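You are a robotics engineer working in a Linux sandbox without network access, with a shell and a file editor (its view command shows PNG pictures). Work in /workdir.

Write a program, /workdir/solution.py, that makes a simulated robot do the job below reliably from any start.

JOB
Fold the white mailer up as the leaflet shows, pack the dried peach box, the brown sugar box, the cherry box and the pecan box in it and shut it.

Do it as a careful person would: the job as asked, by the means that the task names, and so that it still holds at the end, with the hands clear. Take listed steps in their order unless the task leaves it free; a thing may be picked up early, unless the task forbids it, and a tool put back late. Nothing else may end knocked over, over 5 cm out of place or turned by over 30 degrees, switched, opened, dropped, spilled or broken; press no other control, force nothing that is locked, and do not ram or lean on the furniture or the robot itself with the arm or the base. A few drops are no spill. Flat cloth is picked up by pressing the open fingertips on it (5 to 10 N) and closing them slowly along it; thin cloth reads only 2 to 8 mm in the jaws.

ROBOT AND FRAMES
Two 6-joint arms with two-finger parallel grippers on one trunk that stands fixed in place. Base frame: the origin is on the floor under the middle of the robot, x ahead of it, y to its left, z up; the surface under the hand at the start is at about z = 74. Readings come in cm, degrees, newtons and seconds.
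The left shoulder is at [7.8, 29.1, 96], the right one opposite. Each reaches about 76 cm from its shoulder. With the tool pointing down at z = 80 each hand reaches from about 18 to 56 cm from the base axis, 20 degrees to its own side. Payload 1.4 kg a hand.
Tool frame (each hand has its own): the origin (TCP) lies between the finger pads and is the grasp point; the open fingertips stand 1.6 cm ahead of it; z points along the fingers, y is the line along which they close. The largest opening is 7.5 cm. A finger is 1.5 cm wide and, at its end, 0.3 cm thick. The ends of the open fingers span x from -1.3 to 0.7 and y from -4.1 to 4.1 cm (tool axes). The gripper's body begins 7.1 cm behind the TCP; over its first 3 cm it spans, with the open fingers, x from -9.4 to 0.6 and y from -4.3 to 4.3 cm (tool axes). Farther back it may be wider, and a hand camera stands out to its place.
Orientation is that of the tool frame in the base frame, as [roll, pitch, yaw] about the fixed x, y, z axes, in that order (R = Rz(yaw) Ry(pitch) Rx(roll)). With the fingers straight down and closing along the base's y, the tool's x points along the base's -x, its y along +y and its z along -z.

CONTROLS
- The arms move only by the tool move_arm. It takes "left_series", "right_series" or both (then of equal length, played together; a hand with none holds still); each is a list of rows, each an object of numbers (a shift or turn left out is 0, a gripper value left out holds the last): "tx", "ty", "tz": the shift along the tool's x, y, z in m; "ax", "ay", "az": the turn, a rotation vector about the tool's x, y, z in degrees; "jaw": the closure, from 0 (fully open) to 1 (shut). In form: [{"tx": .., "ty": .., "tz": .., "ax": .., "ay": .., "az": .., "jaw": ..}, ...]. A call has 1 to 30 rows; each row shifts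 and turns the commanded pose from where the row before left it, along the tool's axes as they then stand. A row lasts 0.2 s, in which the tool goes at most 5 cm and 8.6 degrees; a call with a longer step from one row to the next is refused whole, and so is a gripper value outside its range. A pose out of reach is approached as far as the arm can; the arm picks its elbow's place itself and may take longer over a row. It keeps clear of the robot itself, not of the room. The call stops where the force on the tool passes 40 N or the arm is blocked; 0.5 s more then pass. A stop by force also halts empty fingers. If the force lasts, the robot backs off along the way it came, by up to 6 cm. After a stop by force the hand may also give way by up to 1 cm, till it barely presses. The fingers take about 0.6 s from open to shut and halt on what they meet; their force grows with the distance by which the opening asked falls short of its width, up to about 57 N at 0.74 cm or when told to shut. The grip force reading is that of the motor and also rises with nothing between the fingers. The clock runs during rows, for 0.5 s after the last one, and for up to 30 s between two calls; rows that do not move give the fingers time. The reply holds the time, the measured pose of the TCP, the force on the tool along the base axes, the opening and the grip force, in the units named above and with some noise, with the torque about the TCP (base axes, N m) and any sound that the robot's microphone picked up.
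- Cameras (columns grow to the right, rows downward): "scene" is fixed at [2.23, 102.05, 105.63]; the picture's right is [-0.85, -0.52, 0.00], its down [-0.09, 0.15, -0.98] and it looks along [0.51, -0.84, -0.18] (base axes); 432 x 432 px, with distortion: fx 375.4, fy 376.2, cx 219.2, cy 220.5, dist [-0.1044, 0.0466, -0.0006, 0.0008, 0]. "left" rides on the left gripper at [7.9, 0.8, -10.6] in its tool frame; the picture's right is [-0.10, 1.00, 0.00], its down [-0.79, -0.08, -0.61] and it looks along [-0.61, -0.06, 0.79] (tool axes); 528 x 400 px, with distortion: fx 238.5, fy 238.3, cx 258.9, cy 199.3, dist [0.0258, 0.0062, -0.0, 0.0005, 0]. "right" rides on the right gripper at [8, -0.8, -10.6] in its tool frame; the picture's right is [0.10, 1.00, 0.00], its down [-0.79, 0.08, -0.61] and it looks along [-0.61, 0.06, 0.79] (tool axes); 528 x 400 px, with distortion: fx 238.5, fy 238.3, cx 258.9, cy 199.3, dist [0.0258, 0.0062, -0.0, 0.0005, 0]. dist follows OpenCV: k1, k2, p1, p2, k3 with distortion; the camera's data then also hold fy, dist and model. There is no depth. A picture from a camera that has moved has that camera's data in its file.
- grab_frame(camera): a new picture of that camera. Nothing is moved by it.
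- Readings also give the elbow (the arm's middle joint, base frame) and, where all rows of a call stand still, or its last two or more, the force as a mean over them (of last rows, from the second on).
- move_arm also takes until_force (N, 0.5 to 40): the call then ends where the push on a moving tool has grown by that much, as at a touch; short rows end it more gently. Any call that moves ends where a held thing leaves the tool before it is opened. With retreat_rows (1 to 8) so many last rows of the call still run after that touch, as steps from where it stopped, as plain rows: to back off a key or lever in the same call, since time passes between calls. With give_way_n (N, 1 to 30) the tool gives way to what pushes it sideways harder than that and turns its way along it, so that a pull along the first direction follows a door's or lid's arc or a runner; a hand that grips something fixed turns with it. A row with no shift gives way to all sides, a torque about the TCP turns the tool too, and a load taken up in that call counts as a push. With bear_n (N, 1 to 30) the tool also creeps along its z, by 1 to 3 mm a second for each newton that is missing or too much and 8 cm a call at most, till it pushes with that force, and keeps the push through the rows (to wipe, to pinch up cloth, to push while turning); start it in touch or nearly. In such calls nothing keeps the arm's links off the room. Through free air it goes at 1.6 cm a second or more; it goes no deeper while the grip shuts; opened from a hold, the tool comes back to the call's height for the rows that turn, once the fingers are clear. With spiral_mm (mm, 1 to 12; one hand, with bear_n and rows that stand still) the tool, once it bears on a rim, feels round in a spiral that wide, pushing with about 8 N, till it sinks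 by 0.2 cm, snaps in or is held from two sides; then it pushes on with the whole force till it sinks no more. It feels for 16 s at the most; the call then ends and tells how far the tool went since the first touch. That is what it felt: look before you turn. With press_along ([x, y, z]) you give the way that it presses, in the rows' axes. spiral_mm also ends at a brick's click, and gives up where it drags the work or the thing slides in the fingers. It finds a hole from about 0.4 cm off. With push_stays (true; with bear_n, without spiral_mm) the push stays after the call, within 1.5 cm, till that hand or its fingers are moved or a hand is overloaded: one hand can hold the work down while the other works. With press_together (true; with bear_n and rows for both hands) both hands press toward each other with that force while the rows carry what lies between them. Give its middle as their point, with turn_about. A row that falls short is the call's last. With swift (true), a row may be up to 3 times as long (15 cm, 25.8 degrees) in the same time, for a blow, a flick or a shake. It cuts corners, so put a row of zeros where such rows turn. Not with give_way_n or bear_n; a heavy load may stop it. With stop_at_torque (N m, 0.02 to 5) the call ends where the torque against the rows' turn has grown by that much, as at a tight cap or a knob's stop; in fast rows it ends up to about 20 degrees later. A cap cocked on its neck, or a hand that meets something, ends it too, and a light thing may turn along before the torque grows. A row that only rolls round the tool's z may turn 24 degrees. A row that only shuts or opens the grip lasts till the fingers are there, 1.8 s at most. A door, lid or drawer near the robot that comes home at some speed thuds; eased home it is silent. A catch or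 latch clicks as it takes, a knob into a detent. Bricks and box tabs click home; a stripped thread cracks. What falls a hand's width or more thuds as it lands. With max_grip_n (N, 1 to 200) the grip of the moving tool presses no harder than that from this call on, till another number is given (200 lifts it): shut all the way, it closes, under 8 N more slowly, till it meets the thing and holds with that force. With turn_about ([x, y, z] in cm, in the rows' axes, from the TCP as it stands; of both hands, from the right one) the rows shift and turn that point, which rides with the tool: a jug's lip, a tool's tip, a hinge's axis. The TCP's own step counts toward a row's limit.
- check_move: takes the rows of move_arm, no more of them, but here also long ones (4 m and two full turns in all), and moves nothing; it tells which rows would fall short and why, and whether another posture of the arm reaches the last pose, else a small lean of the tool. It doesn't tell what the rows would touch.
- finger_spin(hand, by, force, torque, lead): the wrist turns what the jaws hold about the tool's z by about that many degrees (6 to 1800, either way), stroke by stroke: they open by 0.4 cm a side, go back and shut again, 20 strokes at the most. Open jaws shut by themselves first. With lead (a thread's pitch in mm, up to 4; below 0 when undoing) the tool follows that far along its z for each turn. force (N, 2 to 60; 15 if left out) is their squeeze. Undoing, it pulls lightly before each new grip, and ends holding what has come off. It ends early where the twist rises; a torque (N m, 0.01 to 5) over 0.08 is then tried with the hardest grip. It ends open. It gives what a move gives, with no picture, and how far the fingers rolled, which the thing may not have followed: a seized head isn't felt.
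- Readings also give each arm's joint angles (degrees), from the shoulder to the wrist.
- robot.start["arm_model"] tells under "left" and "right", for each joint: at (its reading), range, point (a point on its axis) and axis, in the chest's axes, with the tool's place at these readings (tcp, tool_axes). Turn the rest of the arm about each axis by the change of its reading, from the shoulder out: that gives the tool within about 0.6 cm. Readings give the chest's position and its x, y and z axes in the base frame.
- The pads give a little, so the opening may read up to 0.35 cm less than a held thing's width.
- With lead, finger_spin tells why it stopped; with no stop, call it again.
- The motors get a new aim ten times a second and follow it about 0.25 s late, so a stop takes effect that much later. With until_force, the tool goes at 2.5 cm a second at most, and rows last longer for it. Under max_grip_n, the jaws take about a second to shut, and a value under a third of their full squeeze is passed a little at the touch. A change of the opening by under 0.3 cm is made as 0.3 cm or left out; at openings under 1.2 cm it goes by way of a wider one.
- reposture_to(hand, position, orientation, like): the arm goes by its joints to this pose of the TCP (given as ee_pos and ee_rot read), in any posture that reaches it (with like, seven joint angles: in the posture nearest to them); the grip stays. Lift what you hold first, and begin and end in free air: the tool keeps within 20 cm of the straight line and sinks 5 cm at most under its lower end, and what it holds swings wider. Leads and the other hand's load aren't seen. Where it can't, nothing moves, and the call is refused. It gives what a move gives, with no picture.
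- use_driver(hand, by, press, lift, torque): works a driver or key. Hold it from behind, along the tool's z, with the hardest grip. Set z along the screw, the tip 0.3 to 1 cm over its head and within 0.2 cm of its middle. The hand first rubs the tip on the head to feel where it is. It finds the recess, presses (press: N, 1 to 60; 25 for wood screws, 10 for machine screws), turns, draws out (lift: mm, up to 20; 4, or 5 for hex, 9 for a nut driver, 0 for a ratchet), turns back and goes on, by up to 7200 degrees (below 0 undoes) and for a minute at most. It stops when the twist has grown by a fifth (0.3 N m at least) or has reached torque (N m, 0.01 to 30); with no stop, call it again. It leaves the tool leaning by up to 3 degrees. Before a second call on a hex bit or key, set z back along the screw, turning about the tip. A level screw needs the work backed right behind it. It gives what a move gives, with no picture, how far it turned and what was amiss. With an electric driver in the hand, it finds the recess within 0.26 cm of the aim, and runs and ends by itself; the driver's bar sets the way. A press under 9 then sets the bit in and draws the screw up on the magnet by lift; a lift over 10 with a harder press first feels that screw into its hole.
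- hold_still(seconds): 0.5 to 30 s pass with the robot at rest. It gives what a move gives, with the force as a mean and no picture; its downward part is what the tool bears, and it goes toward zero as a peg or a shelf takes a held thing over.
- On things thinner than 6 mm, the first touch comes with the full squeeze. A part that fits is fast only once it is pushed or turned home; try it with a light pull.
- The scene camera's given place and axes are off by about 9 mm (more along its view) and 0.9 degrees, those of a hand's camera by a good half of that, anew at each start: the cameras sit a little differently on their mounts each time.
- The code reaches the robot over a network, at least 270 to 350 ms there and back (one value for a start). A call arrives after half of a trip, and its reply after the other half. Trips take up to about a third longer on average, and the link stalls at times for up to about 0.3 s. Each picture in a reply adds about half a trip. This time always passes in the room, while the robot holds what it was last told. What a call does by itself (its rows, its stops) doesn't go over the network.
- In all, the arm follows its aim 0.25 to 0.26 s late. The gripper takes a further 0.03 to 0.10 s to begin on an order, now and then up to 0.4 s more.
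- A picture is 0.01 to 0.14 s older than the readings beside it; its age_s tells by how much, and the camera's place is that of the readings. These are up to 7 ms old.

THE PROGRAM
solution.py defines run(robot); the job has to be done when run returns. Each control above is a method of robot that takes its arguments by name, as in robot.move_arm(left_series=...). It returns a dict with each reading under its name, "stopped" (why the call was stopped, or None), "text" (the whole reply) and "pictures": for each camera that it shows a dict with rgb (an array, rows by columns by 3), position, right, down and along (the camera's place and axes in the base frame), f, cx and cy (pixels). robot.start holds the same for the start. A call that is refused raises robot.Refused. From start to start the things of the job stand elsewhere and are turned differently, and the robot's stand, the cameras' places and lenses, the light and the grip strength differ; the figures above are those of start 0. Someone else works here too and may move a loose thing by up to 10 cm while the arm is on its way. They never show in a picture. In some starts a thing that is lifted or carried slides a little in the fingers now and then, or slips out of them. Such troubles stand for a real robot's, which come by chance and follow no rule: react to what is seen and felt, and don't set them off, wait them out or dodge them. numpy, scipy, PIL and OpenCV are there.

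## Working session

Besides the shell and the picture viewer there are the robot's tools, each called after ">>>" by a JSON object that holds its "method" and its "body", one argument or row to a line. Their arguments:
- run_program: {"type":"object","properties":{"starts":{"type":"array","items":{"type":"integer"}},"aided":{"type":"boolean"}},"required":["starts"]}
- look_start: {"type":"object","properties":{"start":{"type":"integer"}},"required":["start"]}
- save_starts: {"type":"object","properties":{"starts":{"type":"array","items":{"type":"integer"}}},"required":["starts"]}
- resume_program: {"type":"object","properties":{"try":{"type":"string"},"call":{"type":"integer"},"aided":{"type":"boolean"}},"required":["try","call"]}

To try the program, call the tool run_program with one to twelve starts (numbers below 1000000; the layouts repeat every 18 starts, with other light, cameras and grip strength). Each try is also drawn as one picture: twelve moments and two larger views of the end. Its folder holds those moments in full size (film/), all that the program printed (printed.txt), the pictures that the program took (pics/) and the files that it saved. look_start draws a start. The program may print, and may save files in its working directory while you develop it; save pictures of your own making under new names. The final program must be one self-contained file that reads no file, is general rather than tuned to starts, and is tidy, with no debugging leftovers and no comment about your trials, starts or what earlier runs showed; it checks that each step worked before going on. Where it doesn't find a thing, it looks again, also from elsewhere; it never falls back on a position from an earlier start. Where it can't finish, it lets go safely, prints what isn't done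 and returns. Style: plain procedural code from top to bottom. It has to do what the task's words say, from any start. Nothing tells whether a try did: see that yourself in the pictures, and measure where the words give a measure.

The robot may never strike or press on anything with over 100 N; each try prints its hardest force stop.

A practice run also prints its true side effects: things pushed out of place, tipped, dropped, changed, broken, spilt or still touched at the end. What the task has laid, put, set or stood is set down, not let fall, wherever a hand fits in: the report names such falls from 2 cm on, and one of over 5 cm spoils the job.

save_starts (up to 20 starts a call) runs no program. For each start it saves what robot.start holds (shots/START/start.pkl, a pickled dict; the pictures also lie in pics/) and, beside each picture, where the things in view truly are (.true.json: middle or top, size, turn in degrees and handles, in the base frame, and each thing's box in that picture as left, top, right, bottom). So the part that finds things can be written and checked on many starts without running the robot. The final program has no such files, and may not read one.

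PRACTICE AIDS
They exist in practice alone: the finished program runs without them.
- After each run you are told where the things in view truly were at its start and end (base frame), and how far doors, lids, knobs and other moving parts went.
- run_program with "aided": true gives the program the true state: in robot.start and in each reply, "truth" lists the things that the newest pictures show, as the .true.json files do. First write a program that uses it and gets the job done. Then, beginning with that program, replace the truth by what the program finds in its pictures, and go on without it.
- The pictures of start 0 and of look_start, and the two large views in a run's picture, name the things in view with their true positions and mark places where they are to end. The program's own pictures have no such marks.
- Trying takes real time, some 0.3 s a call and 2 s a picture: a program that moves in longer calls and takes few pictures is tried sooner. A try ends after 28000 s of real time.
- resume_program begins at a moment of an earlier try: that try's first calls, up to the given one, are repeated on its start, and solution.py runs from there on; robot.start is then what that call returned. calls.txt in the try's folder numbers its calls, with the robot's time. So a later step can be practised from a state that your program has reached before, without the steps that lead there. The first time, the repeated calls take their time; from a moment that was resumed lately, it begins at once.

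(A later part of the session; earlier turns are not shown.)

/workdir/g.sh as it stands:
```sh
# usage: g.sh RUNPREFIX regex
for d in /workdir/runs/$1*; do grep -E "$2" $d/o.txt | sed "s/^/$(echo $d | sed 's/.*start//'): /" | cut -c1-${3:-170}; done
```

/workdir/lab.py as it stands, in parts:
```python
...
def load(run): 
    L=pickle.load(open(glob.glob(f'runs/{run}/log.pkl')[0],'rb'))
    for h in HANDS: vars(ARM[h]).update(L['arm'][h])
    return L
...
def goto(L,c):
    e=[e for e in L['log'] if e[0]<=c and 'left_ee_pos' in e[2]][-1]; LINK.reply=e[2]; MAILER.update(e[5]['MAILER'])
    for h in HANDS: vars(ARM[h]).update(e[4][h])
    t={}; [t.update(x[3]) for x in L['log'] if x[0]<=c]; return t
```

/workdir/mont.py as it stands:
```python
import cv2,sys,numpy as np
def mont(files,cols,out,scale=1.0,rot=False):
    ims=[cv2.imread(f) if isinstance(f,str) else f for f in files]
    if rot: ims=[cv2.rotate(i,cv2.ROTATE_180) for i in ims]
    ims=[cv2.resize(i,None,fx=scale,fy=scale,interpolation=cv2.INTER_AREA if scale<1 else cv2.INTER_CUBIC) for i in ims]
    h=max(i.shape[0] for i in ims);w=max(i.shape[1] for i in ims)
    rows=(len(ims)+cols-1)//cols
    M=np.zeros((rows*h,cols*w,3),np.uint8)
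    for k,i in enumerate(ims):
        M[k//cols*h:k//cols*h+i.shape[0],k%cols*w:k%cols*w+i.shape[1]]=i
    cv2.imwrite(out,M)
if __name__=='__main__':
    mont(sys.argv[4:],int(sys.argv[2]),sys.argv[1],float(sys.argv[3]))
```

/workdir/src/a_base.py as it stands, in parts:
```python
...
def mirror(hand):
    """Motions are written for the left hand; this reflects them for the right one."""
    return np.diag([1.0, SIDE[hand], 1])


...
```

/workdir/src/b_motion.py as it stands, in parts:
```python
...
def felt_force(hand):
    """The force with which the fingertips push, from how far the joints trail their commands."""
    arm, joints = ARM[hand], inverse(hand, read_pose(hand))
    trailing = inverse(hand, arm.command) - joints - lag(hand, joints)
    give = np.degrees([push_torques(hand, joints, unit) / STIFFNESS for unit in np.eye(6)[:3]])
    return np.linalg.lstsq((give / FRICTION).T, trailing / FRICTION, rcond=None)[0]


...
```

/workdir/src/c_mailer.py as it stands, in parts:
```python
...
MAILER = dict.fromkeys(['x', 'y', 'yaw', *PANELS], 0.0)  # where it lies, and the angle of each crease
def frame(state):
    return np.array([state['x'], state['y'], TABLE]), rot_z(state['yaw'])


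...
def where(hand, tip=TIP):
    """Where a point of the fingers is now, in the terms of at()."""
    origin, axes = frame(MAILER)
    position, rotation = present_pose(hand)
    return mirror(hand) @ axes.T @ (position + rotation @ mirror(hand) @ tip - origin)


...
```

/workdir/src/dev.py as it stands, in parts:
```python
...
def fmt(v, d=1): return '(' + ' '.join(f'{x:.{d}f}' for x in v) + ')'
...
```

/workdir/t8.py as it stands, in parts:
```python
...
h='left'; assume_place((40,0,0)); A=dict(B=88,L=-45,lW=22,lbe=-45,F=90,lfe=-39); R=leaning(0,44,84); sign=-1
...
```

```bash
cd /workdir; sed -n '/parked/,$p' runs/092_start32/o.txt | cut -c1-200
```

```text
99 == parked 
117 == drag_blank [look F+56] M(25.9 -0.5 0.1 0.6) 
127 load (20.1 16.1 0.4) 
129 pried (20.3 13.9 5.1)(0.5 -5.7 -4.0) lW=48 
133 grip lW=41 l(20.4 11.6 2.5) e(-0.0 0.4 0.3) F(1 -2 -1) w0.2 
155 floor F=30 B=43 L=7 lW=35 M(39.8 -1.2 0.0 0.0) l(13.9 11.5 12.0) e(-0.0 0.2 -0.1) F(-0 -0 1) w0.2 r(-2.9 -0.1 0.5) e(0.1 -0.1 0.2) F(3 0 -19) 
157 break B=130 L=-76 lW=20 l(4.1 11.8 11.7) e(-1.6 0.1 -1.8) F(-9 2 -2) w0.23 
159 over B=162 L=-90 lbe=-78 rbe=-78 l(-1.7 10.9 9.8) e(-1.7 -0.7 0.8) F(2 -1 -19) w0.23 
180 == raise_back_wall B=89 L=-46 lbe=-45 rbe=-45 
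186 135 F=134 l(-2.8 4.8 4.7) e(-0.1 0.0 0.3) F(3 -0 -3) r(1.9 4.6 0.6) e(-0.3 0.1 0.3) F(-2 -1 -20) 
188 over F=161 lfe=-74 rfe=-74 l(-1.9 4.2 2.6) e(-0.7 -0.5 0.8) F(6 -1 -17) 
203 == raise_front_wall F=91 lfe=-40 rfe=-39 
209 brace F=84 B=87 r(-0.2 4.0 0.6) e(-0.2 0.0 0.0) F(0 -1 -15) w7.45 
215 pinch B=86 L=-58 lbe=165 lW=37 l(5.7 6.1 2.8) e(0.0 0.8 -0.2) F(1 -3 -2) w1.44 
224 brace B=87 L=-56 lbe=93 lW=23 r(-0.3 4.1 0.6) e(-0.3 0.1 0.0) F(0 -1 -16) w7.45 
230 pinch F=82 lfe=167 M(40.3 -1.6 0.0 -2.3) l(-5.6 5.7 3.1) e(0.1 0.2 0.2) F(-0 -2 -1) w1.6 
244 == fold_ears F=84 B=86 L=-53 lfe=88 
252 load (-0.6 25.8 0.0) 
254 pried (-0.2 21.7 6.7)(0.0 -3.9 -1.7) lt=17 lI=47 
258 under lt=3 lI=20 l(0.4 23.3 0.6) e(-0.1 0.3 0.3) F(1 -2 -2) 
268 up lfe=91 lO=90 lt=18 lI=77 l(-1.0 8.2 5.6) e(-0.6 0.0 -0.1) F(1 -2 -3) w7.49 
280 roll163 lbe=90 lt=33 lI=130 l(-0.8 9.5 2.8) e(-0.4 0.3 -0.5) F(0 -4 1) w3.82 
284 roll180 lt=58 lI=122 l(-0.8 10.2 2.9) e(-0.4 0.2 -0.3) F(-0 -2 0) w2.26 
288 click lt=61 lI=119 l(-0.8 10.1 2.6) e(-0.5 0.3 -0.4) F(-0 -1 -1) w1.6 
302 == roll_side_wall [look B-4] lfe=88 lO=51 lt=34 lI=76 rbe=-40 M(37.9 -2.4 0.0 -0.6) 
302 TROUBLE the pictures show that it has not worked require:812 
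332 == look_around [look B-3] 
338 up B=83 lO=66 l(-0.5 8.8 5.3) e(-0.1 0.5 -0.4) F(0 -2 -0) w7.49 
348 STOP stopped in row 6 (left hand): the arm was blocked; the commanded pose is now the measured one F=92 lbe=133 lO=79 lt=-2 lI=116 rfe=-45 rbe=-45 rO=10 M(38.7 -4.0 1.8 -1.2) 
348 TROUBLE stopped in row 6 (left hand): the arm was blocked; the command roll_side_wall:1484>go:351>move:347 
378 == look_around F=87 B=86 lbe=93 lO=51 lI=76 rfe=-39 rO=0 M(37.9 -6.6 0.0 -0.6) 
384 up lO=79 lt=9 lI=91 l(-0.3 8.3 5.8) e(-0.0 0.1 0.0) F(0 -1 -1) w7.49 
396 roll163 lfe=90 lbe=90 lO=90 lt=32 lI=131 l(-0.2 9.4 2.7) e(0.1 0.2 -0.6) F(-1 -3 2) w3.86 
400 roll180 lt=57 lI=122 l(-0.1 9.9 3.2) e(0.2 -0.1 0.1) F(-1 -1 1) w2.22 
404 click lt=61 lI=119 l(-0.3 10.1 2.5) e(0.1 0.2 -0.5) F(-1 -1 0) w1.6 
418 == roll_side_wall [look (2.6 -1.0 0.4) B-5 L-48 lW-22 rfe+33 rbe+21 rO+30] F=86 lfe=87 lbe=87 lO=52 lt=33 lI=78 rbe=-32 M(29.6 -2.2 5.3 -10.4) 
418 TROUBLE the pictures show that it has not worked require:812 
448 == look_around [look (3.1 -1.1 1.3) B+3 L-54 lfe+13 lbe-19 lW-20 rfe+44 rbe+30 rO+30] 
454 up F=91 B=83 lfe=90 lbe=90 lO=90 rbe=-24 M(32.5 1.9 0.0 -13.3) l(-0.2 12.0 4.1) e(0.0 3.6 -1.5) F(2 -13 -6) w7.49 
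464 STOP stopped in row 6 (left hand): the arm was blocked; the commanded pose is now the measured one lbe=133 lO=84 lt=0 lI=112 rO=7 M(32.1 -3.8 1.3 -9.3) 
464 TROUBLE stopped in row 6 (left hand): the arm was blocked; the command roll_side_wall:1484>go:351>move:347 
494 == look_around F=84 B=87 L=-50 lbe=93 lO=51 lI=78 rO=0 M(31.7 -7.3 0.0 -9.2) 
500 up lO=76 lt=11 lI=93 l(-0.4 8.3 5.7) e(-0.0 0.1 -0.0) F(1 -2 -2) w7.49 
512 roll163 lbe=90 lO=90 lt=36 lI=128 l(-0.4 9.5 2.6) e(-0.1 0.2 -0.6) F(-1 -4 3) w3.86 
516 roll180 lt=58 lI=121 l(-0.4 10.1 2.7) e(-0.1 0.0 -0.4) F(-0 -2 1) w2.3 
520 click l(-0.5 10.0 2.5) e(-0.2 0.1 -0.5) F(-1 -1 1) w1.64 
534 == roll_side_wall [look (1.5 -0.9 0.3) F+6 B-18 L-36 lbe-76 lO+37 lW-18 rbe+16] lfe=88 lbe=88 lO=52 lt=33 lI=78 rbe=-20 M(25.4 -4.8 4.9 -12.8) 
534 TROUBLE the pictures show that it has not worked require:812 
564 == look_around [look (0.5 -0.4 0.4) F+26 B-21 L-32 lbe-83 lO+33 lW-15 rfe+11 rbe+15 rO+43] 
564 UNFINISHED failed to lock the left wall 
END real 952 cpu 52
```

```bash
cd /workdir; sh g.sh 092 '^[0-9]+ (up|roll163|roll180|click) ' 130 | head -120
```

```text
28: 326 up lfe=90 lO=90 lt=78 lI=16 l(-0.8 8.4 5.4) e(-0.4 0.2 -0.3) F(0 -2 -2) w7.48 
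28: 338 roll163 B=86 lt=97 lI=64 l(-0.7 8.9 2.7) e(-0.3 -0.3 -0.5) F(0 -3 2) w3.94 
28: 344 roll180 lI=106 l(-0.3 9.4 4.2) e(0.0 -0.6 1.1) F(0 -1 -1) w2.11 
28: 348 click lt=81 lI=100 l(-0.1 9.7 3.6) e(0.2 -0.1 0.6) F(0 -1 -5) w1.43 heard: click, click
28: 425 up rO=90 rt=85 rI=11 r(-1.0 8.5 5.0) e(-0.7 0.3 -0.7) F(0 -1 -1) w7.48 
28: 433 roll163 rt=96 rI=66 M(40.5 -0.1 0.1 -2.9) r(-0.9 8.2 2.4) e(-0.5 -1.0 -0.9) F(0 -1 1) w3.92 
28: 441 roll180 r(-0.6 9.2 2.7) e(-0.3 -0.8 -0.4) F(0 -0 1) w2.02 
28: 445 click rt=80 rI=100 r(-0.6 8.8 2.6) e(-0.2 -1.0 -0.4) F(-0 1 -2) w1.38 heard: click, click
29: 330 up lfe=89 lO=89 lt=77 lI=13 l(-0.5 7.9 5.6) e(-0.1 -0.3 -0.2) F(-1 1 -0) w7.5 
29: 344 roll163 lfe=92 lI=75 l(-0.5 9.0 3.1) e(-0.1 -0.2 -0.2) F(0 -3 -2) w3.72 
29: 352 roll180 l(-0.4 9.8 3.4) e(-0.1 -0.3 0.2) F(-0 -1 -2) w2.04 
29: 356 click lt=80 lI=100 l(-0.3 9.7 3.1) e(-0.0 -0.1 0.1) F(-0 -0 -3) w1.48 heard: click, click
29: 433 up rbe=90 rO=90 rI=15 r(-0.7 8.5 5.1) e(-0.3 0.3 -0.6) F(0 -2 -2) w7.5 
29: 441 roll163 rI=75 M(40.9 0.2 0.0 -0.6) r(-0.6 8.5 2.5) e(-0.2 -0.7 -0.7) F(-0 -2 1) w3.78 
29: 445 roll180 rI=108 r(-0.5 9.2 2.8) e(-0.2 -0.8 -0.3) F(0 -0 -1) w2.13 
29: 449 click rI=99 r(-0.4 9.1 2.5) e(-0.0 -0.8 -0.5) F(-0 1 -2) w1.48 heard: click, click
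30: 351 up lfe=90 lO=90 lt=73 lI=13 l(-0.6 8.1 5.7) e(-0.3 -0.1 -0.0) F(-0 -1 -2) w7.48 
30: 363 roll163 F=86 lt=98 lI=63 l(-0.5 8.9 2.7) e(-0.2 -0.3 -0.6) F(-0 -3 2) w3.92 
30: 371 roll180 l(-0.3 9.7 3.7) e(-0.0 -0.3 0.5) F(-0 -1 -1) w2.05 
30: 375 click lt=80 lI=100 l(-0.3 9.7 3.3) e(0.1 -0.2 0.3) F(0 -0 -4) w1.49 heard: click, click
30: 452 up rbe=90 rO=90 rt=83 rI=13 r(-0.7 8.5 5.0) e(-0.4 0.3 -0.7) F(-0 -1 -1) w7.45 
30: 460 roll163 rt=97 rI=64 M(40.5 -0.4 0.1 -2.3) r(-0.6 8.7 2.5) e(-0.3 -0.5 -0.8) F(0 -2 2) w3.97 
30: 466 roll180 rI=111 r(-0.3 9.5 2.8) e(-0.0 -0.5 -0.4) F(-0 -1 0) w2.16 
30: 470 click rt=80 rI=100 r(-0.4 9.2 2.6) e(-0.0 -0.6 -0.4) F(-0 1 -2) w1.51 heard: click, click
31: 336 up lfe=90 lO=90 lt=76 lI=14 l(-0.4 8.3 5.6) e(-0.1 0.1 -0.2) F(0 -1 -2) w7.5 
31: 348 roll163 lt=96 lI=65 l(-0.5 9.0 2.8) e(-0.1 -0.3 -0.5) F(-0 -3 1) w3.93 
31: 354 roll180 l(-0.4 9.8 3.2) e(-0.1 -0.2 -0.0) F(0 -1 -0) w2.07 
31: 358 click lt=80 lI=100 l(-0.3 9.7 2.9) e(-0.0 -0.1 -0.1) F(-0 -0 -3) w1.51 heard: click, click
31: 435 up rbe=90 rO=90 rI=13 r(-0.9 8.4 5.1) e(-0.5 0.2 -0.6) F(0 -0 0) w7.5 
31: 447 roll163 r(-0.7 8.4 2.4) e(-0.4 -0.8 -0.9) F(0 -2 1) w3.83 
31: 453 roll180 r(-0.2 9.0 3.2) e(0.1 -1.0 0.1) F(-0 -0 1) w2.09 
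31: 457 click rI=100 r(-0.2 9.0 2.8) e(0.1 -0.8 -0.2) F(-0 1 -3) w1.43 heard: click, click
32: 268 up lfe=91 lO=90 lt=18 lI=77 l(-1.0 8.2 5.6) e(-0.6 0.0 -0.1) F(1 -2 -3) w7.49 
32: 280 roll163 lbe=90 lt=33 lI=130 l(-0.8 9.5 2.8) e(-0.4 0.3 -0.5) F(0 -4 1) w3.82 
32: 284 roll180 lt=58 lI=122 l(-0.8 10.2 2.9) e(-0.4 0.2 -0.3) F(-0 -2 0) w2.26 
32: 288 click lt=61 lI=119 l(-0.8 10.1 2.6) e(-0.5 0.3 -0.4) F(-0 -1 -1) w1.6 
32: 338 up B=83 lO=66 l(-0.5 8.8 5.3) e(-0.1 0.5 -0.4) F(0 -2 -0) w7.49 
32: 384 up lO=79 lt=9 lI=91 l(-0.3 8.3 5.8) e(-0.0 0.1 0.0) F(0 -1 -1) w7.49 
32: 396 roll163 lfe=90 lbe=90 lO=90 lt=32 lI=131 l(-0.2 9.4 2.7) e(0.1 0.2 -0.6) F(-1 -3 2) w3.86 
32: 400 roll180 lt=57 lI=122 l(-0.1 9.9 3.2) e(0.2 -0.1 0.1) F(-1 -1 1) w2.22 
32: 404 click lt=61 lI=119 l(-0.3 10.1 2.5) e(0.1 0.2 -0.5) F(-1 -1 0) w1.6 
32: 454 up F=91 B=83 lfe=90 lbe=90 lO=90 rbe=-24 M(32.5 1.9 0.0 -13.3) l(-0.2 12.0 4.1) e(0.0 3.6 -1.5) F(2 -13 -6) w7.49 
32: 500 up lO=76 lt=11 lI=93 l(-0.4 8.3 5.7) e(-0.0 0.1 -0.0) F(1 -2 -2) w7.49 
32: 512 roll163 lbe=90 lO=90 lt=36 lI=128 l(-0.4 9.5 2.6) e(-0.1 0.2 -0.6) F(-1 -4 3) w3.86 
32: 516 roll180 lt=58 lI=121 l(-0.4 10.1 2.7) e(-0.1 0.0 -0.4) F(-0 -2 1) w2.3 
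32: 520 click l(-0.5 10.0 2.5) e(-0.2 0.1 -0.5) F(-1 -1 1) w1.64 
33: 332 up lfe=91 lO=90 lt=79 lI=14 l(-0.5 8.5 5.3) e(-0.2 0.2 -0.5) F(0 -2 -2) w7.49 
33: 344 roll163 lt=96 lI=66 l(-0.6 9.0 2.4) e(-0.2 -0.2 -0.9) F(-0 -3 4) w4.03 
33: 348 roll180 lt=75 lI=105 l(-0.4 9.9 2.9) e(-0.1 -0.1 -0.3) F(-0 -1 2) w2.13 
33: 352 click lt=80 lI=100 l(-0.4 9.8 2.5) e(-0.1 -0.0 -0.5) F(-0 -0 -2) w1.57 heard: click, click
33: 429 up rO=90 rt=78 rI=12 r(-0.9 8.6 5.4) e(-0.6 0.4 -0.3) F(0 -2 -3) w7.49 
33: 437 roll163 lt=83 rt=91 rI=72 r(-0.6 8.6 2.8) e(-0.3 -0.6 -0.5) F(-0 -2 1) w3.67 
33: 441 roll180 rbe=90 rt=69 rI=109 r(-0.6 9.3 3.0) e(-0.3 -0.7 -0.1) F(-0 -0 -0) w2.2 
33: 445 click rt=80 rI=100 r(-0.5 9.2 2.8) e(-0.2 -0.6 -0.2) F(-0 1 -3) w1.44 heard: click, click
34: 318 up lO=90 lt=76 lI=17 l(-0.8 8.3 5.3) e(-0.5 0.1 -0.4) F(0 -1 -1) w7.5 
34: 332 roll163 lbe=90 l(-0.8 9.1 2.9) e(-0.5 -0.1 -0.3) F(1 -3 -0) w3.66 
34: 340 roll180 l(-0.6 9.5 4.1) e(-0.3 -0.5 1.0) F(1 -1 -1) w2.04 
34: 344 click lt=81 lI=99 l(-0.5 9.7 3.4) e(-0.1 -0.2 0.4) F(1 -0 -6) w1.47 heard: click, click
34: 421 up rbe=90 rO=90 rt=86 rI=11 r(-0.9 8.5 4.9) e(-0.5 0.3 -0.8) F(-0 0 0) w7.5 
34: 429 roll163 rI=79 M(40.2 0.7 0.1 -4.0) r(-0.8 8.5 2.3) e(-0.4 -0.7 -0.9) F(0 -2 0) w3.75 
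34: 437 roll180 r(-0.3 9.0 3.3) e(0.0 -1.0 0.2) F(-0 0 0) w2.04 
34: 441 click rt=82 r(-0.2 9.0 2.9) e(0.1 -0.8 -0.1) F(-0 1 -3) w1.41 heard: click, click
35: 289 up lfe=90 lO=90 lt=76 lI=16 l(-0.7 8.4 5.5) e(-0.3 0.2 -0.2) F(1 -3 -4) w7.48 
35: 301 roll163 lt=98 lI=63 l(-0.7 9.1 2.7) e(-0.3 -0.2 -0.6) F(0 -3 3) w3.98 
35: 305 roll180 lt=70 lI=110 l(-0.6 10.0 3.0) e(-0.3 -0.1 -0.2) F(0 -2 2) w2.11 
35: 309 click lt=80 lI=100 M(39.8 -0.9 0.0 -3.4) l(-0.4 9.8 2.7) e(-0.1 -0.0 -0.3) F(-0 -1 -0) w1.5 heard: click, click
35: 386 up rfe=90 rO=90 rt=79 rI=12 r(-0.4 8.5 5.4) e(-0.1 0.3 -0.3) F(0 -3 -4) w7.48 
35: 396 roll163 r(-0.2 8.5 2.6) e(0.1 -0.7 -0.7) F(-0 -2 2) w3.77 
35: 400 roll180 rbe=91 rt=69 rI=109 M(40.4 0.7 0.1 -2.3) r(-0.1 9.1 2.9) e(0.2 -0.9 -0.2) F(-0 -0 0) w2.18 
35: 404 click rt=80 rI=100 r(0.1 9.0 2.8) e(0.4 -0.8 -0.2) F(-0 0 -3) w1.43 heard: click, click
36: 328 up lfe=90 lO=90 lt=79 lI=14 l(-0.7 8.3 5.3) e(-0.3 0.1 -0.4) F(0 -1 -2) w7.49 
36: 342 roll163 l(-0.7 9.1 2.6) e(-0.3 -0.2 -0.7) F(0 -3 1) w3.72 
36: 348 roll180 lfe=90 lt=69 lI=111 l(-0.6 9.9 3.0) e(-0.3 -0.2 -0.2) F(0 -1 -0) w2.11 
36: 352 click lt=80 lI=100 l(-0.5 9.7 2.7) e(-0.2 -0.2 -0.3) F(0 -0 -3) w1.51 heard: click, click
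36: 429 up rbe=90 rO=90 rt=83 rI=11 r(-1.0 8.4 5.2) e(-0.6 0.2 -0.6) F(-0 -0 -0) w7.49 
36: 439 roll163 r(-0.6 8.5 2.5) e(-0.3 -0.7 -0.8) F(0 -2 0) w3.82 
36: 445 roll180 r(-0.5 9.2 2.8) e(-0.1 -0.8 -0.3) F(-0 -0 -0) w2.05 
36: 449 click rt=80 rI=100 r(-0.5 9.0 2.7) e(-0.2 -0.8 -0.3) F(0 1 -2) w1.43 heard: click, click
37: 339 up lfe=92 lO=90 lt=76 lI=13 l(-0.6 8.4 5.5) e(-0.2 0.2 -0.2) F(0 -2 -2) w7.49 
37: 353 roll163 lt=86 l(-0.5 9.0 2.9) e(-0.2 -0.2 -0.4) F(0 -3 -0) w3.81 
37: 359 roll180 l(-0.5 9.9 3.3) e(-0.2 -0.2 0.1) F(0 -1 -1) w2.05 
37: 363 click lt=80 lI=100 l(-0.3 9.7 3.0) e(0.0 -0.2 -0.1) F(-0 -0 -3) w1.5 heard: click, click
37: 440 up rfe=90 rbe=90 rO=90 rt=83 rI=13 r(-1.0 8.2 5.0) e(-0.7 -0.1 -0.7) F(-0 1 1) w7.49 
37: 448 roll163 rt=93 rI=69 r(-1.0 8.6 2.3) e(-0.6 -0.6 -1.0) F(1 -2 2) w3.97 
37: 452 roll180 rt=71 rI=109 M(40.7 -0.4 0.1 -2.3) r(-0.8 9.5 2.6) e(-0.5 -0.5 -0.6) F(1 -1 -1) w2.18 
37: 456 click rt=80 rI=100 r(-0.8 9.3 2.4) e(-0.4 -0.5 -0.6) F(0 1 -2) w1.54 heard: click, click
38: 387 up lfe=92 lO=90 lt=78 lI=17 l(-0.8 8.4 5.2) e(-0.5 0.2 -0.5) F(0 -1 -1) w7.5 
38: 401 roll163 l(-0.8 9.2 2.6) e(-0.4 -0.0 -0.6) F(0 -3 0) w3.82 
38: 411 roll180 lbe=90 l(-0.7 9.9 3.0) e(-0.4 -0.1 -0.1) F(0 -1 -1) w2.16 
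38: 415 click lt=80 lI=100 l(-0.6 9.7 2.7) e(-0.2 -0.1 -0.3) F(-0 -0 -2) w1.54 heard: click, click
38: 492 up rO=90 rt=83 rI=13 r(-0.9 8.3 5.1) e(-0.5 0.1 -0.6) F(-1 0 0) w7.47 
38: 502 roll163 r(-0.7 8.3 2.4) e(-0.3 -0.9 -0.9) F(-0 -2 1) w3.82 
38: 510 roll180 r(-0.5 9.1 2.7) e(-0.1 -0.9 -0.5) F(-0 -0 2) w2.02 
38: 514 click rt=80 rI=100 r(-0.5 8.8 2.6) e(-0.2 -1.0 -0.4) F(-0 1 -2) w1.43 heard: click, click
39: 358 up lfe=94 lO=90 lt=74 lI=21 l(-0.8 8.2 5.3) e(-0.5 0.0 -0.4) F(-0 -1 -1) w7.49 
39: 372 roll163 lfe=93 lt=94 lI=69 l(-1.2 8.9 2.6) e(-0.8 -0.3 -0.7) F(0 -3 4) w3.89 
39: 378 roll180 lt=69 lI=110 l(-1.1 9.7 3.0) e(-0.7 -0.3 -0.2) F(1 -1 1) w2.18 
39: 382 click lfe=90 lt=80 lI=100 l(-0.9 9.6 2.5) e(-0.5 -0.2 -0.5) F(-0 -0 1) w1.51 heard: click, click
39: 459 up rfe=90 rO=90 rt=84 rI=11 M(40.9 0.6 0.0 -4.6) r(-0.8 8.6 5.1) e(-0.5 0.3 -0.6) F(0 -2 -3) w7.46 
39: 469 roll163 r(-0.5 8.2 2.4) e(-0.2 -1.0 -0.9) F(0 -1 1) w3.86 
39: 477 roll180 rI=110 r(-0.3 9.0 2.7) e(0.0 -1.0 -0.5) F(-0 0 1) w2.14 
39: 481 click rt=80 rI=100 r(-0.2 8.7 2.6) e(0.1 -1.1 -0.4) F(0 1 -4) w1.44 heard: click, click
```

```bash
cd /workdir; cat lab.py; ls runs/092_start32 runs/092_start32/film; sed -n 1,12p runs/092_start32/o.txt | cut -c1-200
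```

```text
import glob
exec(''.join(open(f).read() for f in sorted(glob.glob('src/[a-z]_*.py'))+['src/dev.py']))
from mont import mont
def load(run): 
    L=pickle.load(open(glob.glob(f'runs/{run}/log.pkl')[0],'rb'))
    for h in HANDS: vars(ARM[h]).update(L['arm'][h])
    return L
def runs(pat): return [d.split('/')[1] for p in pat.split() for d in sorted(glob.glob(f'runs/{p}*/log.pkl'))]
def V(v): return make_view(v['hand'],v['picture'],v['readings'])
def _samples(k,d=.5):
    P=np.array(PANELS[k][3],np.float32); lo,hi=P.min(0),P.max(0)
    G=[(x,y) for x in np.arange(lo[0],hi[0],d) for y in np.arange(lo[1],hi[1],d) if cv2.pointPolygonTest(P,(float(x),float(y)),False)>=0]
    E=[a+(b-a)*t for a,b in zip(P,np.roll(P,-1,0)) for t in np.arange(0,1,d/np.linalg.norm(b-a))]
    return np.c_[np.array(G+E),np.zeros(len(G+E))]
SAMP={}; BACK={v:k for k,v in SHORT.items()}
def boxd(X,lo,hi):
    d=np.maximum(np.array(lo)-X,X-hi); return np.linalg.norm(np.maximum(d,0),axis=1)+np.minimum(d.max(1),0)
def hand_dist(X,w):
    x,y,z=X.T; y=abs(y); t=1.6-z
    return {'fin':np.max([x-.6,(-.5-1.29*t-x)/1.63,-9.2-x,w/2-y,(y-w/2-.23-.3*t)/1.04,-t,t-7.9],0),'body':boxd(X,[-9.4,-4.3,-8.5],[.6,4.3,-6.3]),
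       'wr':boxd(X,[-7.4,-3,-20],[-1.4,3,-8.5]),'cam':boxd(X,[7.2,-2.2,-13],[10.2,2.2,-10]),'rod':boxd(X,[-2,-1.2,-12.5],[8,1.2,-10.5])}
def chk(h,g,ang=None,skip=(),lim=1,w=None):
    if not SAMP: SAMP.update({k:_samples(k) for k in PANELS})
    w=(g.width or 0) if w is None else w; p,R=g.pose; out=[]
    if ang is not None:
        for k,s,Q in zip(PANELS,*panel_poses(dict(MAILER,**{BACK[a]:b for a,b in ang.items()}))):
            for n,d in hand_dist((SAMP[k]@Q.T+s-p)@R,w).items():
                if d.min()-.14<lim and not(SHORT.get(k,k) in skip and n=='fin'): out.append(f'{n}-{SHORT.get(k,k)}:{d.min()-.14:.1f}')
    H=np.array([[x,s*y,z] for s in (1,-1) for x,y,z in ((-9,w/2+2.4,-5.3),(.6,w/2+2.4,-5.3),(-9.4,4.3,-6.3),(.6,4.3,-6.3),(10.6,2.2,-10),(10.6,2.2,-13))])@R.T+p
    return f"{inverse(h,g.pose).round().astype(int)} m{margin(h,g.pose):.0f} z{H[:,2].min()-74:.1f} "+' '.join(out)
def goto(L,c):
    e=[e for e in L['log'] if e[0]<=c and 'left_ee_pos' in e[2]][-1]; LINK.reply=e[2]; MAILER.update(e[5]['MAILER'])
    for h in HANDS: vars(ARM[h]).update(e[4][h])
    t={}; [t.update(x[3]) for x in L['log'] if x[0]<=c]; return t
runs/092_start32:
calls.pkl
calls.txt
film
film.png
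log.pkl
o.txt
pics
printed.txt
solution.py

runs/092_start32/film:
00_0s.png
01_26s.png
02_73s.png
03_102s.png
04_150s.png
05_190s.png
06_283s.png
07_358s.png
08_496s.png
09_614s.png
10_798s.png
11_873s.png
66 cal 55 1.9 tips 1.3 x 8.1 M(26.9 5.1 0.0 -4.0) 
82 held pec 0.89 (-0.2 0.0)(0.6 -0.1) 
99 == parked 
117 == drag_blank [look F+56] M(25.9 -0.5 0.1 0.6) 
127 load (20.1 16.1 0.4) 
129 pried (20.3 13.9 5.1)(0.5 -5.7 -4.0) lW=48 
133 grip lW=41 l(20.4 11.6 2.5) e(-0.0 0.4 0.3) F(1 -2 -1) w0.2 
155 floor F=30 B=43 L=7 lW=35 M(39.8 -1.2 0.0 0.0) l(13.9 11.5 12.0) e(-0.0 0.2 -0.1) F(-0 -0 1) w0.2 r(-2.9 -0.1 0.5) e(0.1 -0.1 0.2) F(3 0 -19) 
157 break B=130 L=-76 lW=20 l(4.1 11.8 11.7) e(-1.6 0.1 -1.8) F(-9 2 -2) w0.23 
159 over B=162 L=-90 lbe=-78 rbe=-78 l(-1.7 10.9 9.8) e(-1.7 -0.7 0.8) F(2 -1 -19) w0.23 
180 == raise_back_wall B=89 L=-46 lbe=-45 rbe=-45 
186 135 F=134 l(-2.8 4.8 4.7) e(-0.1 0.0 0.3) F(3 -0 -3) r(1.9 4.6 0.6) e(-0.3 0.1 0.3) F(-2 -1 -20) 
```

```bash
cd /workdir; export OMP_NUM_THREADS=1; cat > ang.py <<'E'
from lab import *
import sys
L=load(sys.argv[1]); a,b=map(int,sys.argv[2:4]); h=sys.argv[4]; keys=sys.argv[5:]
for e in L['log']:
    if a<=e[0]<=b and e[1]!='check_move' and 'left_ee_pos' in e[2]:
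        t=goto(L,e[0]); r=e[2]; M=frame(MAILER)[1]
        print(e[0],e[1][:4],r.get('t'),' '.join(f'{k}={t.get(BACK[k],0):.1f}' for k in keys),'M',fmt([t['x'],t['y'],t['z']-74.1,t['yaw']]),h[0],fmt(where(h)),'F',fmt(mirror(h)@M.T@felt_force(h),0),r[h+'_wrist_force'],'w',r[h+'_width'],r[h+'_gripper_force'],[l[:90] for l in r.get('text','').splitlines() if 'reach' in l or 'stopped' in l or 'heard' in l] or '')
E
python3 ang.py 092_start32 250 296 left lO lt lI F B; echo; python3 ang.py 092_start33 314 360 left lO lt lI F B; sh g.sh 0[89] 'pried.*[tI]=' | sed 's/(.*)//' | awk '{printf "%s %s %s; ", $1,$4,$5}'
```

```text
250 move 420.9 lO=-0.0 lt=0.0 lI=-0.0 F=84.1 B=86.1 M (40.3 -1.7 0.0 -3.4) l (0.7 21.0 0.8) F (-17 14 63) [-7.1, 6.7, 3.2] w 6.08 1.6 
252 move 423.1 lO=0.0 lt=0.0 lI=-0.0 F=84.1 B=86.1 M (40.3 -1.7 0.0 -3.4) l (-0.1 22.0 0.5) F (1 -3 -6) [-4.6, 8.0, 3.4] w 6.08 3.2 
254 move 427.8 lO=-0.0 lt=16.6 lI=47.0 F=84.1 B=86.1 M (40.3 -1.7 0.0 -3.4) l (-0.6 18.5 7.2) F (12 -9 -27) [-1.9, 3.0, -2.1] w 6.04 1.2 
256 move 430.2 lO=-0.0 lt=1.8 lI=19.8 F=84.1 B=86.1 M (40.3 -1.7 0.0 -3.4) l (0.4 23.3 9.2) F (6 -16 -31) [-1.0, -1.1, -3.1] w 6.04 0.0 
258 move 434.6 lO=-0.0 lt=3.2 lI=20.3 F=84.1 B=86.1 M (40.3 -1.7 0.0 -3.4) l (0.4 23.3 0.6) F (-9 -34 -77) [5.2, 4.2, -3.1] w 0.0 38.9 
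260 move 436.9 lO=18.2 lt=10.7 lI=34.1 F=84.1 B=86.1 M (40.3 -1.7 0.0 -3.4) l (-0.5 19.6 7.9) F (5 9 7) [6.1, 2.6, -3.3] w 0.0 38.5 
262 move 439.3 lO=49.2 lt=11.8 lI=36.9 F=84.1 B=86.1 M (40.3 -1.7 0.0 -3.4) l (-0.5 14.8 11.4) F (-6 32 45) [-0.5, 1.6, -4.1] w 0.0 38.6 
264 move 441.6 lO=76.9 lt=12.9 lI=40.3 F=84.1 B=86.1 M (40.3 -1.7 0.0 -3.4) l (-0.4 12.4 10.7) F (-7 24 62) [-6.8, 4.0, 0.4] w 7.49 0.0 
266 move 444.0 lO=90.4 lt=17.5 lI=51.8 F=84.1 B=86.1 M (40.3 -1.7 0.0 -3.4) l (-0.8 7.9 8.5) F (-7 15 7) [1.1, 0.9, 5.2] w 7.49 0.0 
268 move 446.4 lO=90.5 lt=18.2 lI=76.9 F=84.1 B=86.1 M (40.3 -1.7 0.0 -3.4) l (-0.9 7.8 6.0) F (-2 -6 -18) [1.5, 1.0, 4.8] w 7.49 0.0 
270 move 448.6 lO=90.5 lt=18.2 lI=77.3 F=84.1 B=86.1 M (40.3 -1.7 0.0 -3.4) l (-1.0 8.2 5.6) F (1 -2 -3) [0.4, -0.9, 4.9] w 7.49 0.1 
272 move 452.8 lO=90.4 lt=18.0 lI=77.5 F=84.1 B=86.1 M (40.3 -1.7 0.0 -3.4) l (-1.0 8.1 5.6) F (1 -2 -4) [1.1, -0.4, 5.6] w 7.49 0.0 
274 move 455.1 lO=90.5 lt=16.8 lI=108.0 F=84.0 B=86.1 M (40.3 -1.7 0.0 -3.4) l (-0.6 8.7 3.8) F (-2 13 41) [-6.6, 7.6, 5.1] w 5.15 1.9 
276 move 457.5 lO=90.5 lt=15.6 lI=129.2 F=84.0 B=86.1 M (40.3 -1.7 0.0 -3.4) l (-0.9 9.2 3.1) F (4 -8 5) [-5.0, 8.2, 2.6] w 3.86 1.9 
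278 move 459.8 lO=90.4 lt=18.9 lI=135.2 F=84.1 B=86.1 M (40.3 -1.7 0.1 -3.4) l (-1.0 10.5 2.7) F (9 -2 -62) [-3.1, 11.7, 2.6] w 4.64 6.0 
280 move 462.2 lO=90.4 lt=33.2 lI=130.0 F=84.2 B=86.1 M (40.3 -1.7 0.1 -3.4) l (-0.5 10.0 2.9) F (-1 -6 -1) [-4.7, 11.9, 2.6] w 3.82 6.1 
282 move 464.6 lO=90.4 lt=47.2 lI=125.3 F=84.4 B=86.1 M (40.3 -1.7 0.0 -3.4) l (-0.5 10.2 3.0) F (-1 -5 3) [2.9, -3.2, 3.2] w 2.96 7.7 
284 move 466.9 lO=90.4 lt=57.5 lI=121.7 F=84.4 B=86.1 M (40.3 -1.7 0.0 -3.4) l (-0.6 10.2 2.9) F (-2 -2 4) [3.4, -2.6, 4.9] w 2.26 12.1 
286 move 469.6 lO=90.3 lt=59.7 lI=119.9 F=84.4 B=86.1 M (40.3 -1.7 0.0 -3.4) l (-0.5 8.5 3.2) F (-7 7 18) [5.8, -3.5, -0.9] w 0.86 24.2 
288 move 473.0 lO=90.3 lt=60.7 lI=119.0 F=84.5 B=86.1 M (40.4 -1.7 0.0 -3.4) l (-1.0 11.2 2.7) F (7 -3 -35) [-0.8, 9.7, 7.3] w 1.6 17.8 
290 move 475.4 lO=90.3 lt=60.4 lI=119.2 F=84.5 B=86.1 M (40.4 -1.7 0.0 -3.4) l (-0.6 8.7 2.6) F (-7 5 10) [3.6, -1.6, 1.9] w 0.9 12.8 
292 move 477.6 lO=89.4 lt=48.8 lI=114.7 F=84.5 B=86.1 M (40.4 -1.7 0.0 -3.4) l (-0.7 9.7 2.5) F (-1 -3 -7) [2.6, -1.1, -0.1] w 3.98 0.4 
294 move 481.2 lO=50.8 lt=33.6 lI=76.4 F=84.5 B=86.1 M (37.9 -2.4 0.0 -0.6) l (-1.2 15.0 15.6) F (17 -15 -61) [6.1, -3.7, 0.6] w 3.98 0.0 
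296 move 484.7 lO=50.8 lt=33.6 lI=76.4 F=84.5 B=86.1 M (37.9 -2.4 0.0 -0.6) l (-5.2 16.2 21.3) F (12 -0 -56) [-0.1, 0.4, -3.0] w 0.0 39.0 

314 move 485.9 lO=-0.0 lt=0.0 lI=-0.0 F=85.1 B=85.1 M (40.1 -1.4 0.0 -3.4) l (0.4 22.4 -0.0) F (-16 14 59) [-6.3, 6.4, 7.3] w 6.02 2.6 
316 move 488.0 lO=0.0 lt=0.0 lI=-0.0 F=85.1 B=85.1 M (40.1 -1.4 0.0 -3.4) l (0.3 21.8 0.5) F (0 -3 -6) [-5.1, 6.5, 3.4] w 6.02 2.8 
318 move 492.7 lO=0.3 lt=39.8 lI=16.1 F=85.1 B=85.1 M (40.1 -1.4 0.0 -3.4) l (-0.0 18.8 7.0) F (10 -8 -24) [0.0, 3.9, -2.5] w 5.98 1.4 
320 move 495.0 lO=0.0 lt=15.3 lI=1.9 F=85.1 B=85.1 M (40.1 -1.4 0.0 -3.4) l (0.8 23.5 9.0) F (5 -17 -39) [0.8, -0.4, -3.9] w 5.98 0.1 
322 move 499.1 lO=-0.0 lt=15.4 lI=1.9 F=85.1 B=85.1 M (40.1 -1.4 0.0 -3.4) l (0.4 23.7 0.3) F (-10 -35 -71) [5.3, 4.3, -4.9] w 0.0 35.6 
324 move 501.4 lO=15.4 lt=34.1 lI=11.0 F=85.1 B=85.1 M (40.1 -1.4 0.0 -3.4) l (-0.5 20.1 7.1) F (5 9 5) [6.3, 2.9, -3.6] w 0.0 35.4 
326 move 503.6 lO=43.4 lt=37.7 lI=12.8 F=85.1 B=85.1 M (40.1 -1.4 0.0 -3.4) l (-0.8 15.1 10.4) F (-6 31 42) [-0.2, 2.9, -3.0] w 0.0 36.0 
328 move 505.9 lO=80.5 lt=33.6 lI=10.5 F=85.1 B=85.1 M (40.1 -1.4 0.0 -3.4) l (-1.2 12.0 9.5) F (-7 26 63) [-6.2, 3.1, 2.0] w 7.49 0.1 
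330 move 508.2 lO=90.4 lt=52.7 lI=14.0 F=85.1 B=85.1 M (40.1 -1.4 0.0 -3.4) l (-0.2 8.9 7.8) F (-7 14 5) [0.4, 2.4, 4.7] w 7.49 0.1 
332 move 510.5 lO=90.4 lt=79.0 lI=14.0 F=85.1 B=85.1 M (40.1 -1.4 0.0 -3.4) l (-0.0 8.3 5.7) F (-4 -6 -18) [0.3, 1.2, 5.0] w 7.49 0.0 
334 move 512.6 lO=90.4 lt=79.3 lI=13.2 F=85.1 B=85.1 M (40.1 -1.5 0.0 -3.4) l (-0.6 8.3 5.3) F (-0 -1 -3) [-0.5, 0.8, 4.8] w 7.49 0.3 
336 move 516.7 lO=90.4 lt=79.6 lI=12.3 F=85.1 B=85.1 M (40.1 -1.5 0.0 -3.4) l (-0.5 8.3 5.3) F (-0 -1 -3) [0.9, 0.4, 3.9] w 7.49 0.1 
338 move 519.0 lO=90.4 lt=94.4 lI=26.7 F=85.2 B=85.1 M (40.1 -1.5 0.0 -3.4) l (-1.3 7.9 3.4) F (-1 14 41) [-6.5, 7.5, 5.7] w 5.14 1.5 
340 move 521.2 lO=90.4 lt=96.4 lI=47.5 F=85.6 B=85.1 M (40.1 -1.5 0.0 -3.4) l (-1.2 8.5 2.7) F (3 -5 17) [-5.6, 5.9, 5.1] w 3.88 1.9 
342 move 523.5 lO=90.3 lt=98.6 lI=59.0 F=85.9 B=85.1 M (40.1 -1.5 0.1 -3.4) l (-0.3 8.7 3.0) F (7 -2 -58) [-4.3, 10.5, 2.4] w 4.41 3.2 
344 move 525.8 lO=90.5 lt=95.9 lI=65.5 F=85.8 B=85.1 M (40.1 -1.5 0.1 -3.4) l (-0.5 9.1 2.4) F (-1 -5 1) [-3.2, 5.7, 3.1] w 4.03 8.6 
346 move 528.1 lO=90.5 lt=73.7 lI=97.2 F=85.8 B=85.1 M (40.1 -1.5 0.1 -3.4) l (-0.5 9.5 2.7) F (-1 -4 3) [7.0, -4.6, -1.4] w 3.01 7.1 
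348 move 531.1 lO=90.3 lt=75.2 lI=105.0 F=85.9 B=85.1 M (40.1 -1.5 0.2 -3.4) l (-0.4 9.9 2.9) F (-2 -2 5) [4.4, -4.4, -0.7] w 2.13 4.5 
350 move 533.9 lO=90.1 lt=75.3 lI=104.9 F=85.9 B=85.1 M (40.1 -1.5 0.0 -3.4) l (-0.1 9.0 2.7) F (-7 7 14) [7.1, -4.3, -1.2] w 0.91 10.0 
352 move 537.1 lO=90.4 lt=80.3 lI=100.0 F=85.9 B=85.1 M (40.1 -1.5 0.0 -3.4) l (-0.5 10.0 2.8) F (5 -4 -30) [-2.9, 8.9, 7.7] w 1.57 18.0 ['heard: click, click']
354 move 539.5 lO=89.7 lt=80.9 lI=99.4 F=87.9 B=85.1 M (40.1 -1.5 0.0 -3.4) l (-0.4 8.9 2.0) F (-6 5 1) [5.6, -3.2, 2.5] w 0.91 12.5 
356 move 541.6 lO=89.7 lt=81.0 lI=98.3 F=87.9 B=85.1 M (40.1 -1.5 0.0 -3.4) l (-0.6 9.5 1.9) F (-1 -2 -4) [-1.9, 1.7, 0.7] w 4.03 0.0 
358 move 545.1 lO=89.7 lt=81.0 lI=98.3 F=87.9 B=85.1 M (40.1 -1.5 0.0 -3.4) l (-1.1 15.0 15.4) F (16 -16 -71) [6.9, -4.2, 0.5] w 4.03 0.1 
360 move 548.6 lO=89.7 lt=81.0 lI=98.3 F=87.9 B=85.1 M (40.1 -1.5 0.0 -3.4) l (-5.0 15.9 21.1) F (10 -2 -50) [2.3, -0.3, -3.0] w 0.0 37.2 
3: lt=38 lI=21; 3: rt=43 rI=15; 0: lt=38 lI=20; 1: lt=41 lI=16; 1: rO=5 rt=33; 0: lt=40 lI=15; 0: rI=15 ; 15: lO=3 lt=36; 15: rI=15 ; 5: lt=35 lI=21; 5:  ; 7: lt=42 lI=16; 7: rt=40 rI=16; 8: lt=37 lI=16; 8:  ; 10:  ; 10: rO=4 rt=34; 11: lt=38 lI=18; 11: rO=5 rt=36; 12: lt=33 lI=27; 12: rt=22 rI=37; 13: lt=40 lI=18; 13: rO=5 rt=31; 14: lt=23 lI=38; 14: rO=7 rI=19; 16: lt=39 lI=18; 16: rt=35 rI=17; 2: lt=38 lI=20; 2: rt=37 rI=20; 4: lt=38 lI=20; 4:  ; 6: lt=38 lI=18; 6: rO=6 rt=34; 9: lt=40 lI=18; 9: rO=7 rt=32; 14: lt=19 lI=42; 14: rI=37 ; 17: lt=13 ; 17: rO=3 rt=34; 18: lt=36 lI=19; 18: rt=38 rI=15; 19: lt=38 lI=16; 19:  ; 20: lt=39 lI=18; 20: rO=5 rt=35; 22: lt=8 lI=3; 22: lO=14 lt=29; 22: lO=16 lt=30; 22:  ; 23: lt=37 lI=19; 23:  ; 24: lt=39 lI=18; 24:  ; 25: lt=41 lI=18; 25: rt=12 rI=3; 26: lt=40 lI=18; 26: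 rO=6 rI=15; 27: lt=37 lI=22; 27: rO=6 rt=35; 3: lt=37 lI=21; 3:  ; 28: lt=38 lI=18; 28: rO=5 rt=27; 29: lt=43 lI=16; 29:  ; 30: lt=42 lI=15; 30: rt=37 rI=16; 31: lt=39 lI=16; 31: rI=15 ; 32: lt=17 lI=47; 33: lt=40 lI=16; 33:  ; 34: lt=39 lI=19; 34:  ; 35: lt=40 lI=18; 35:  ; 36: lt=39 lI=16; 36: rO=8 rt=32; 37: lt=41 lI=15; 37: rt=37 rI=15; 38: lt=37 lI=20; 38:  ; 39: lt=34 lI=24; 39: rO=7 rt=31; 
```

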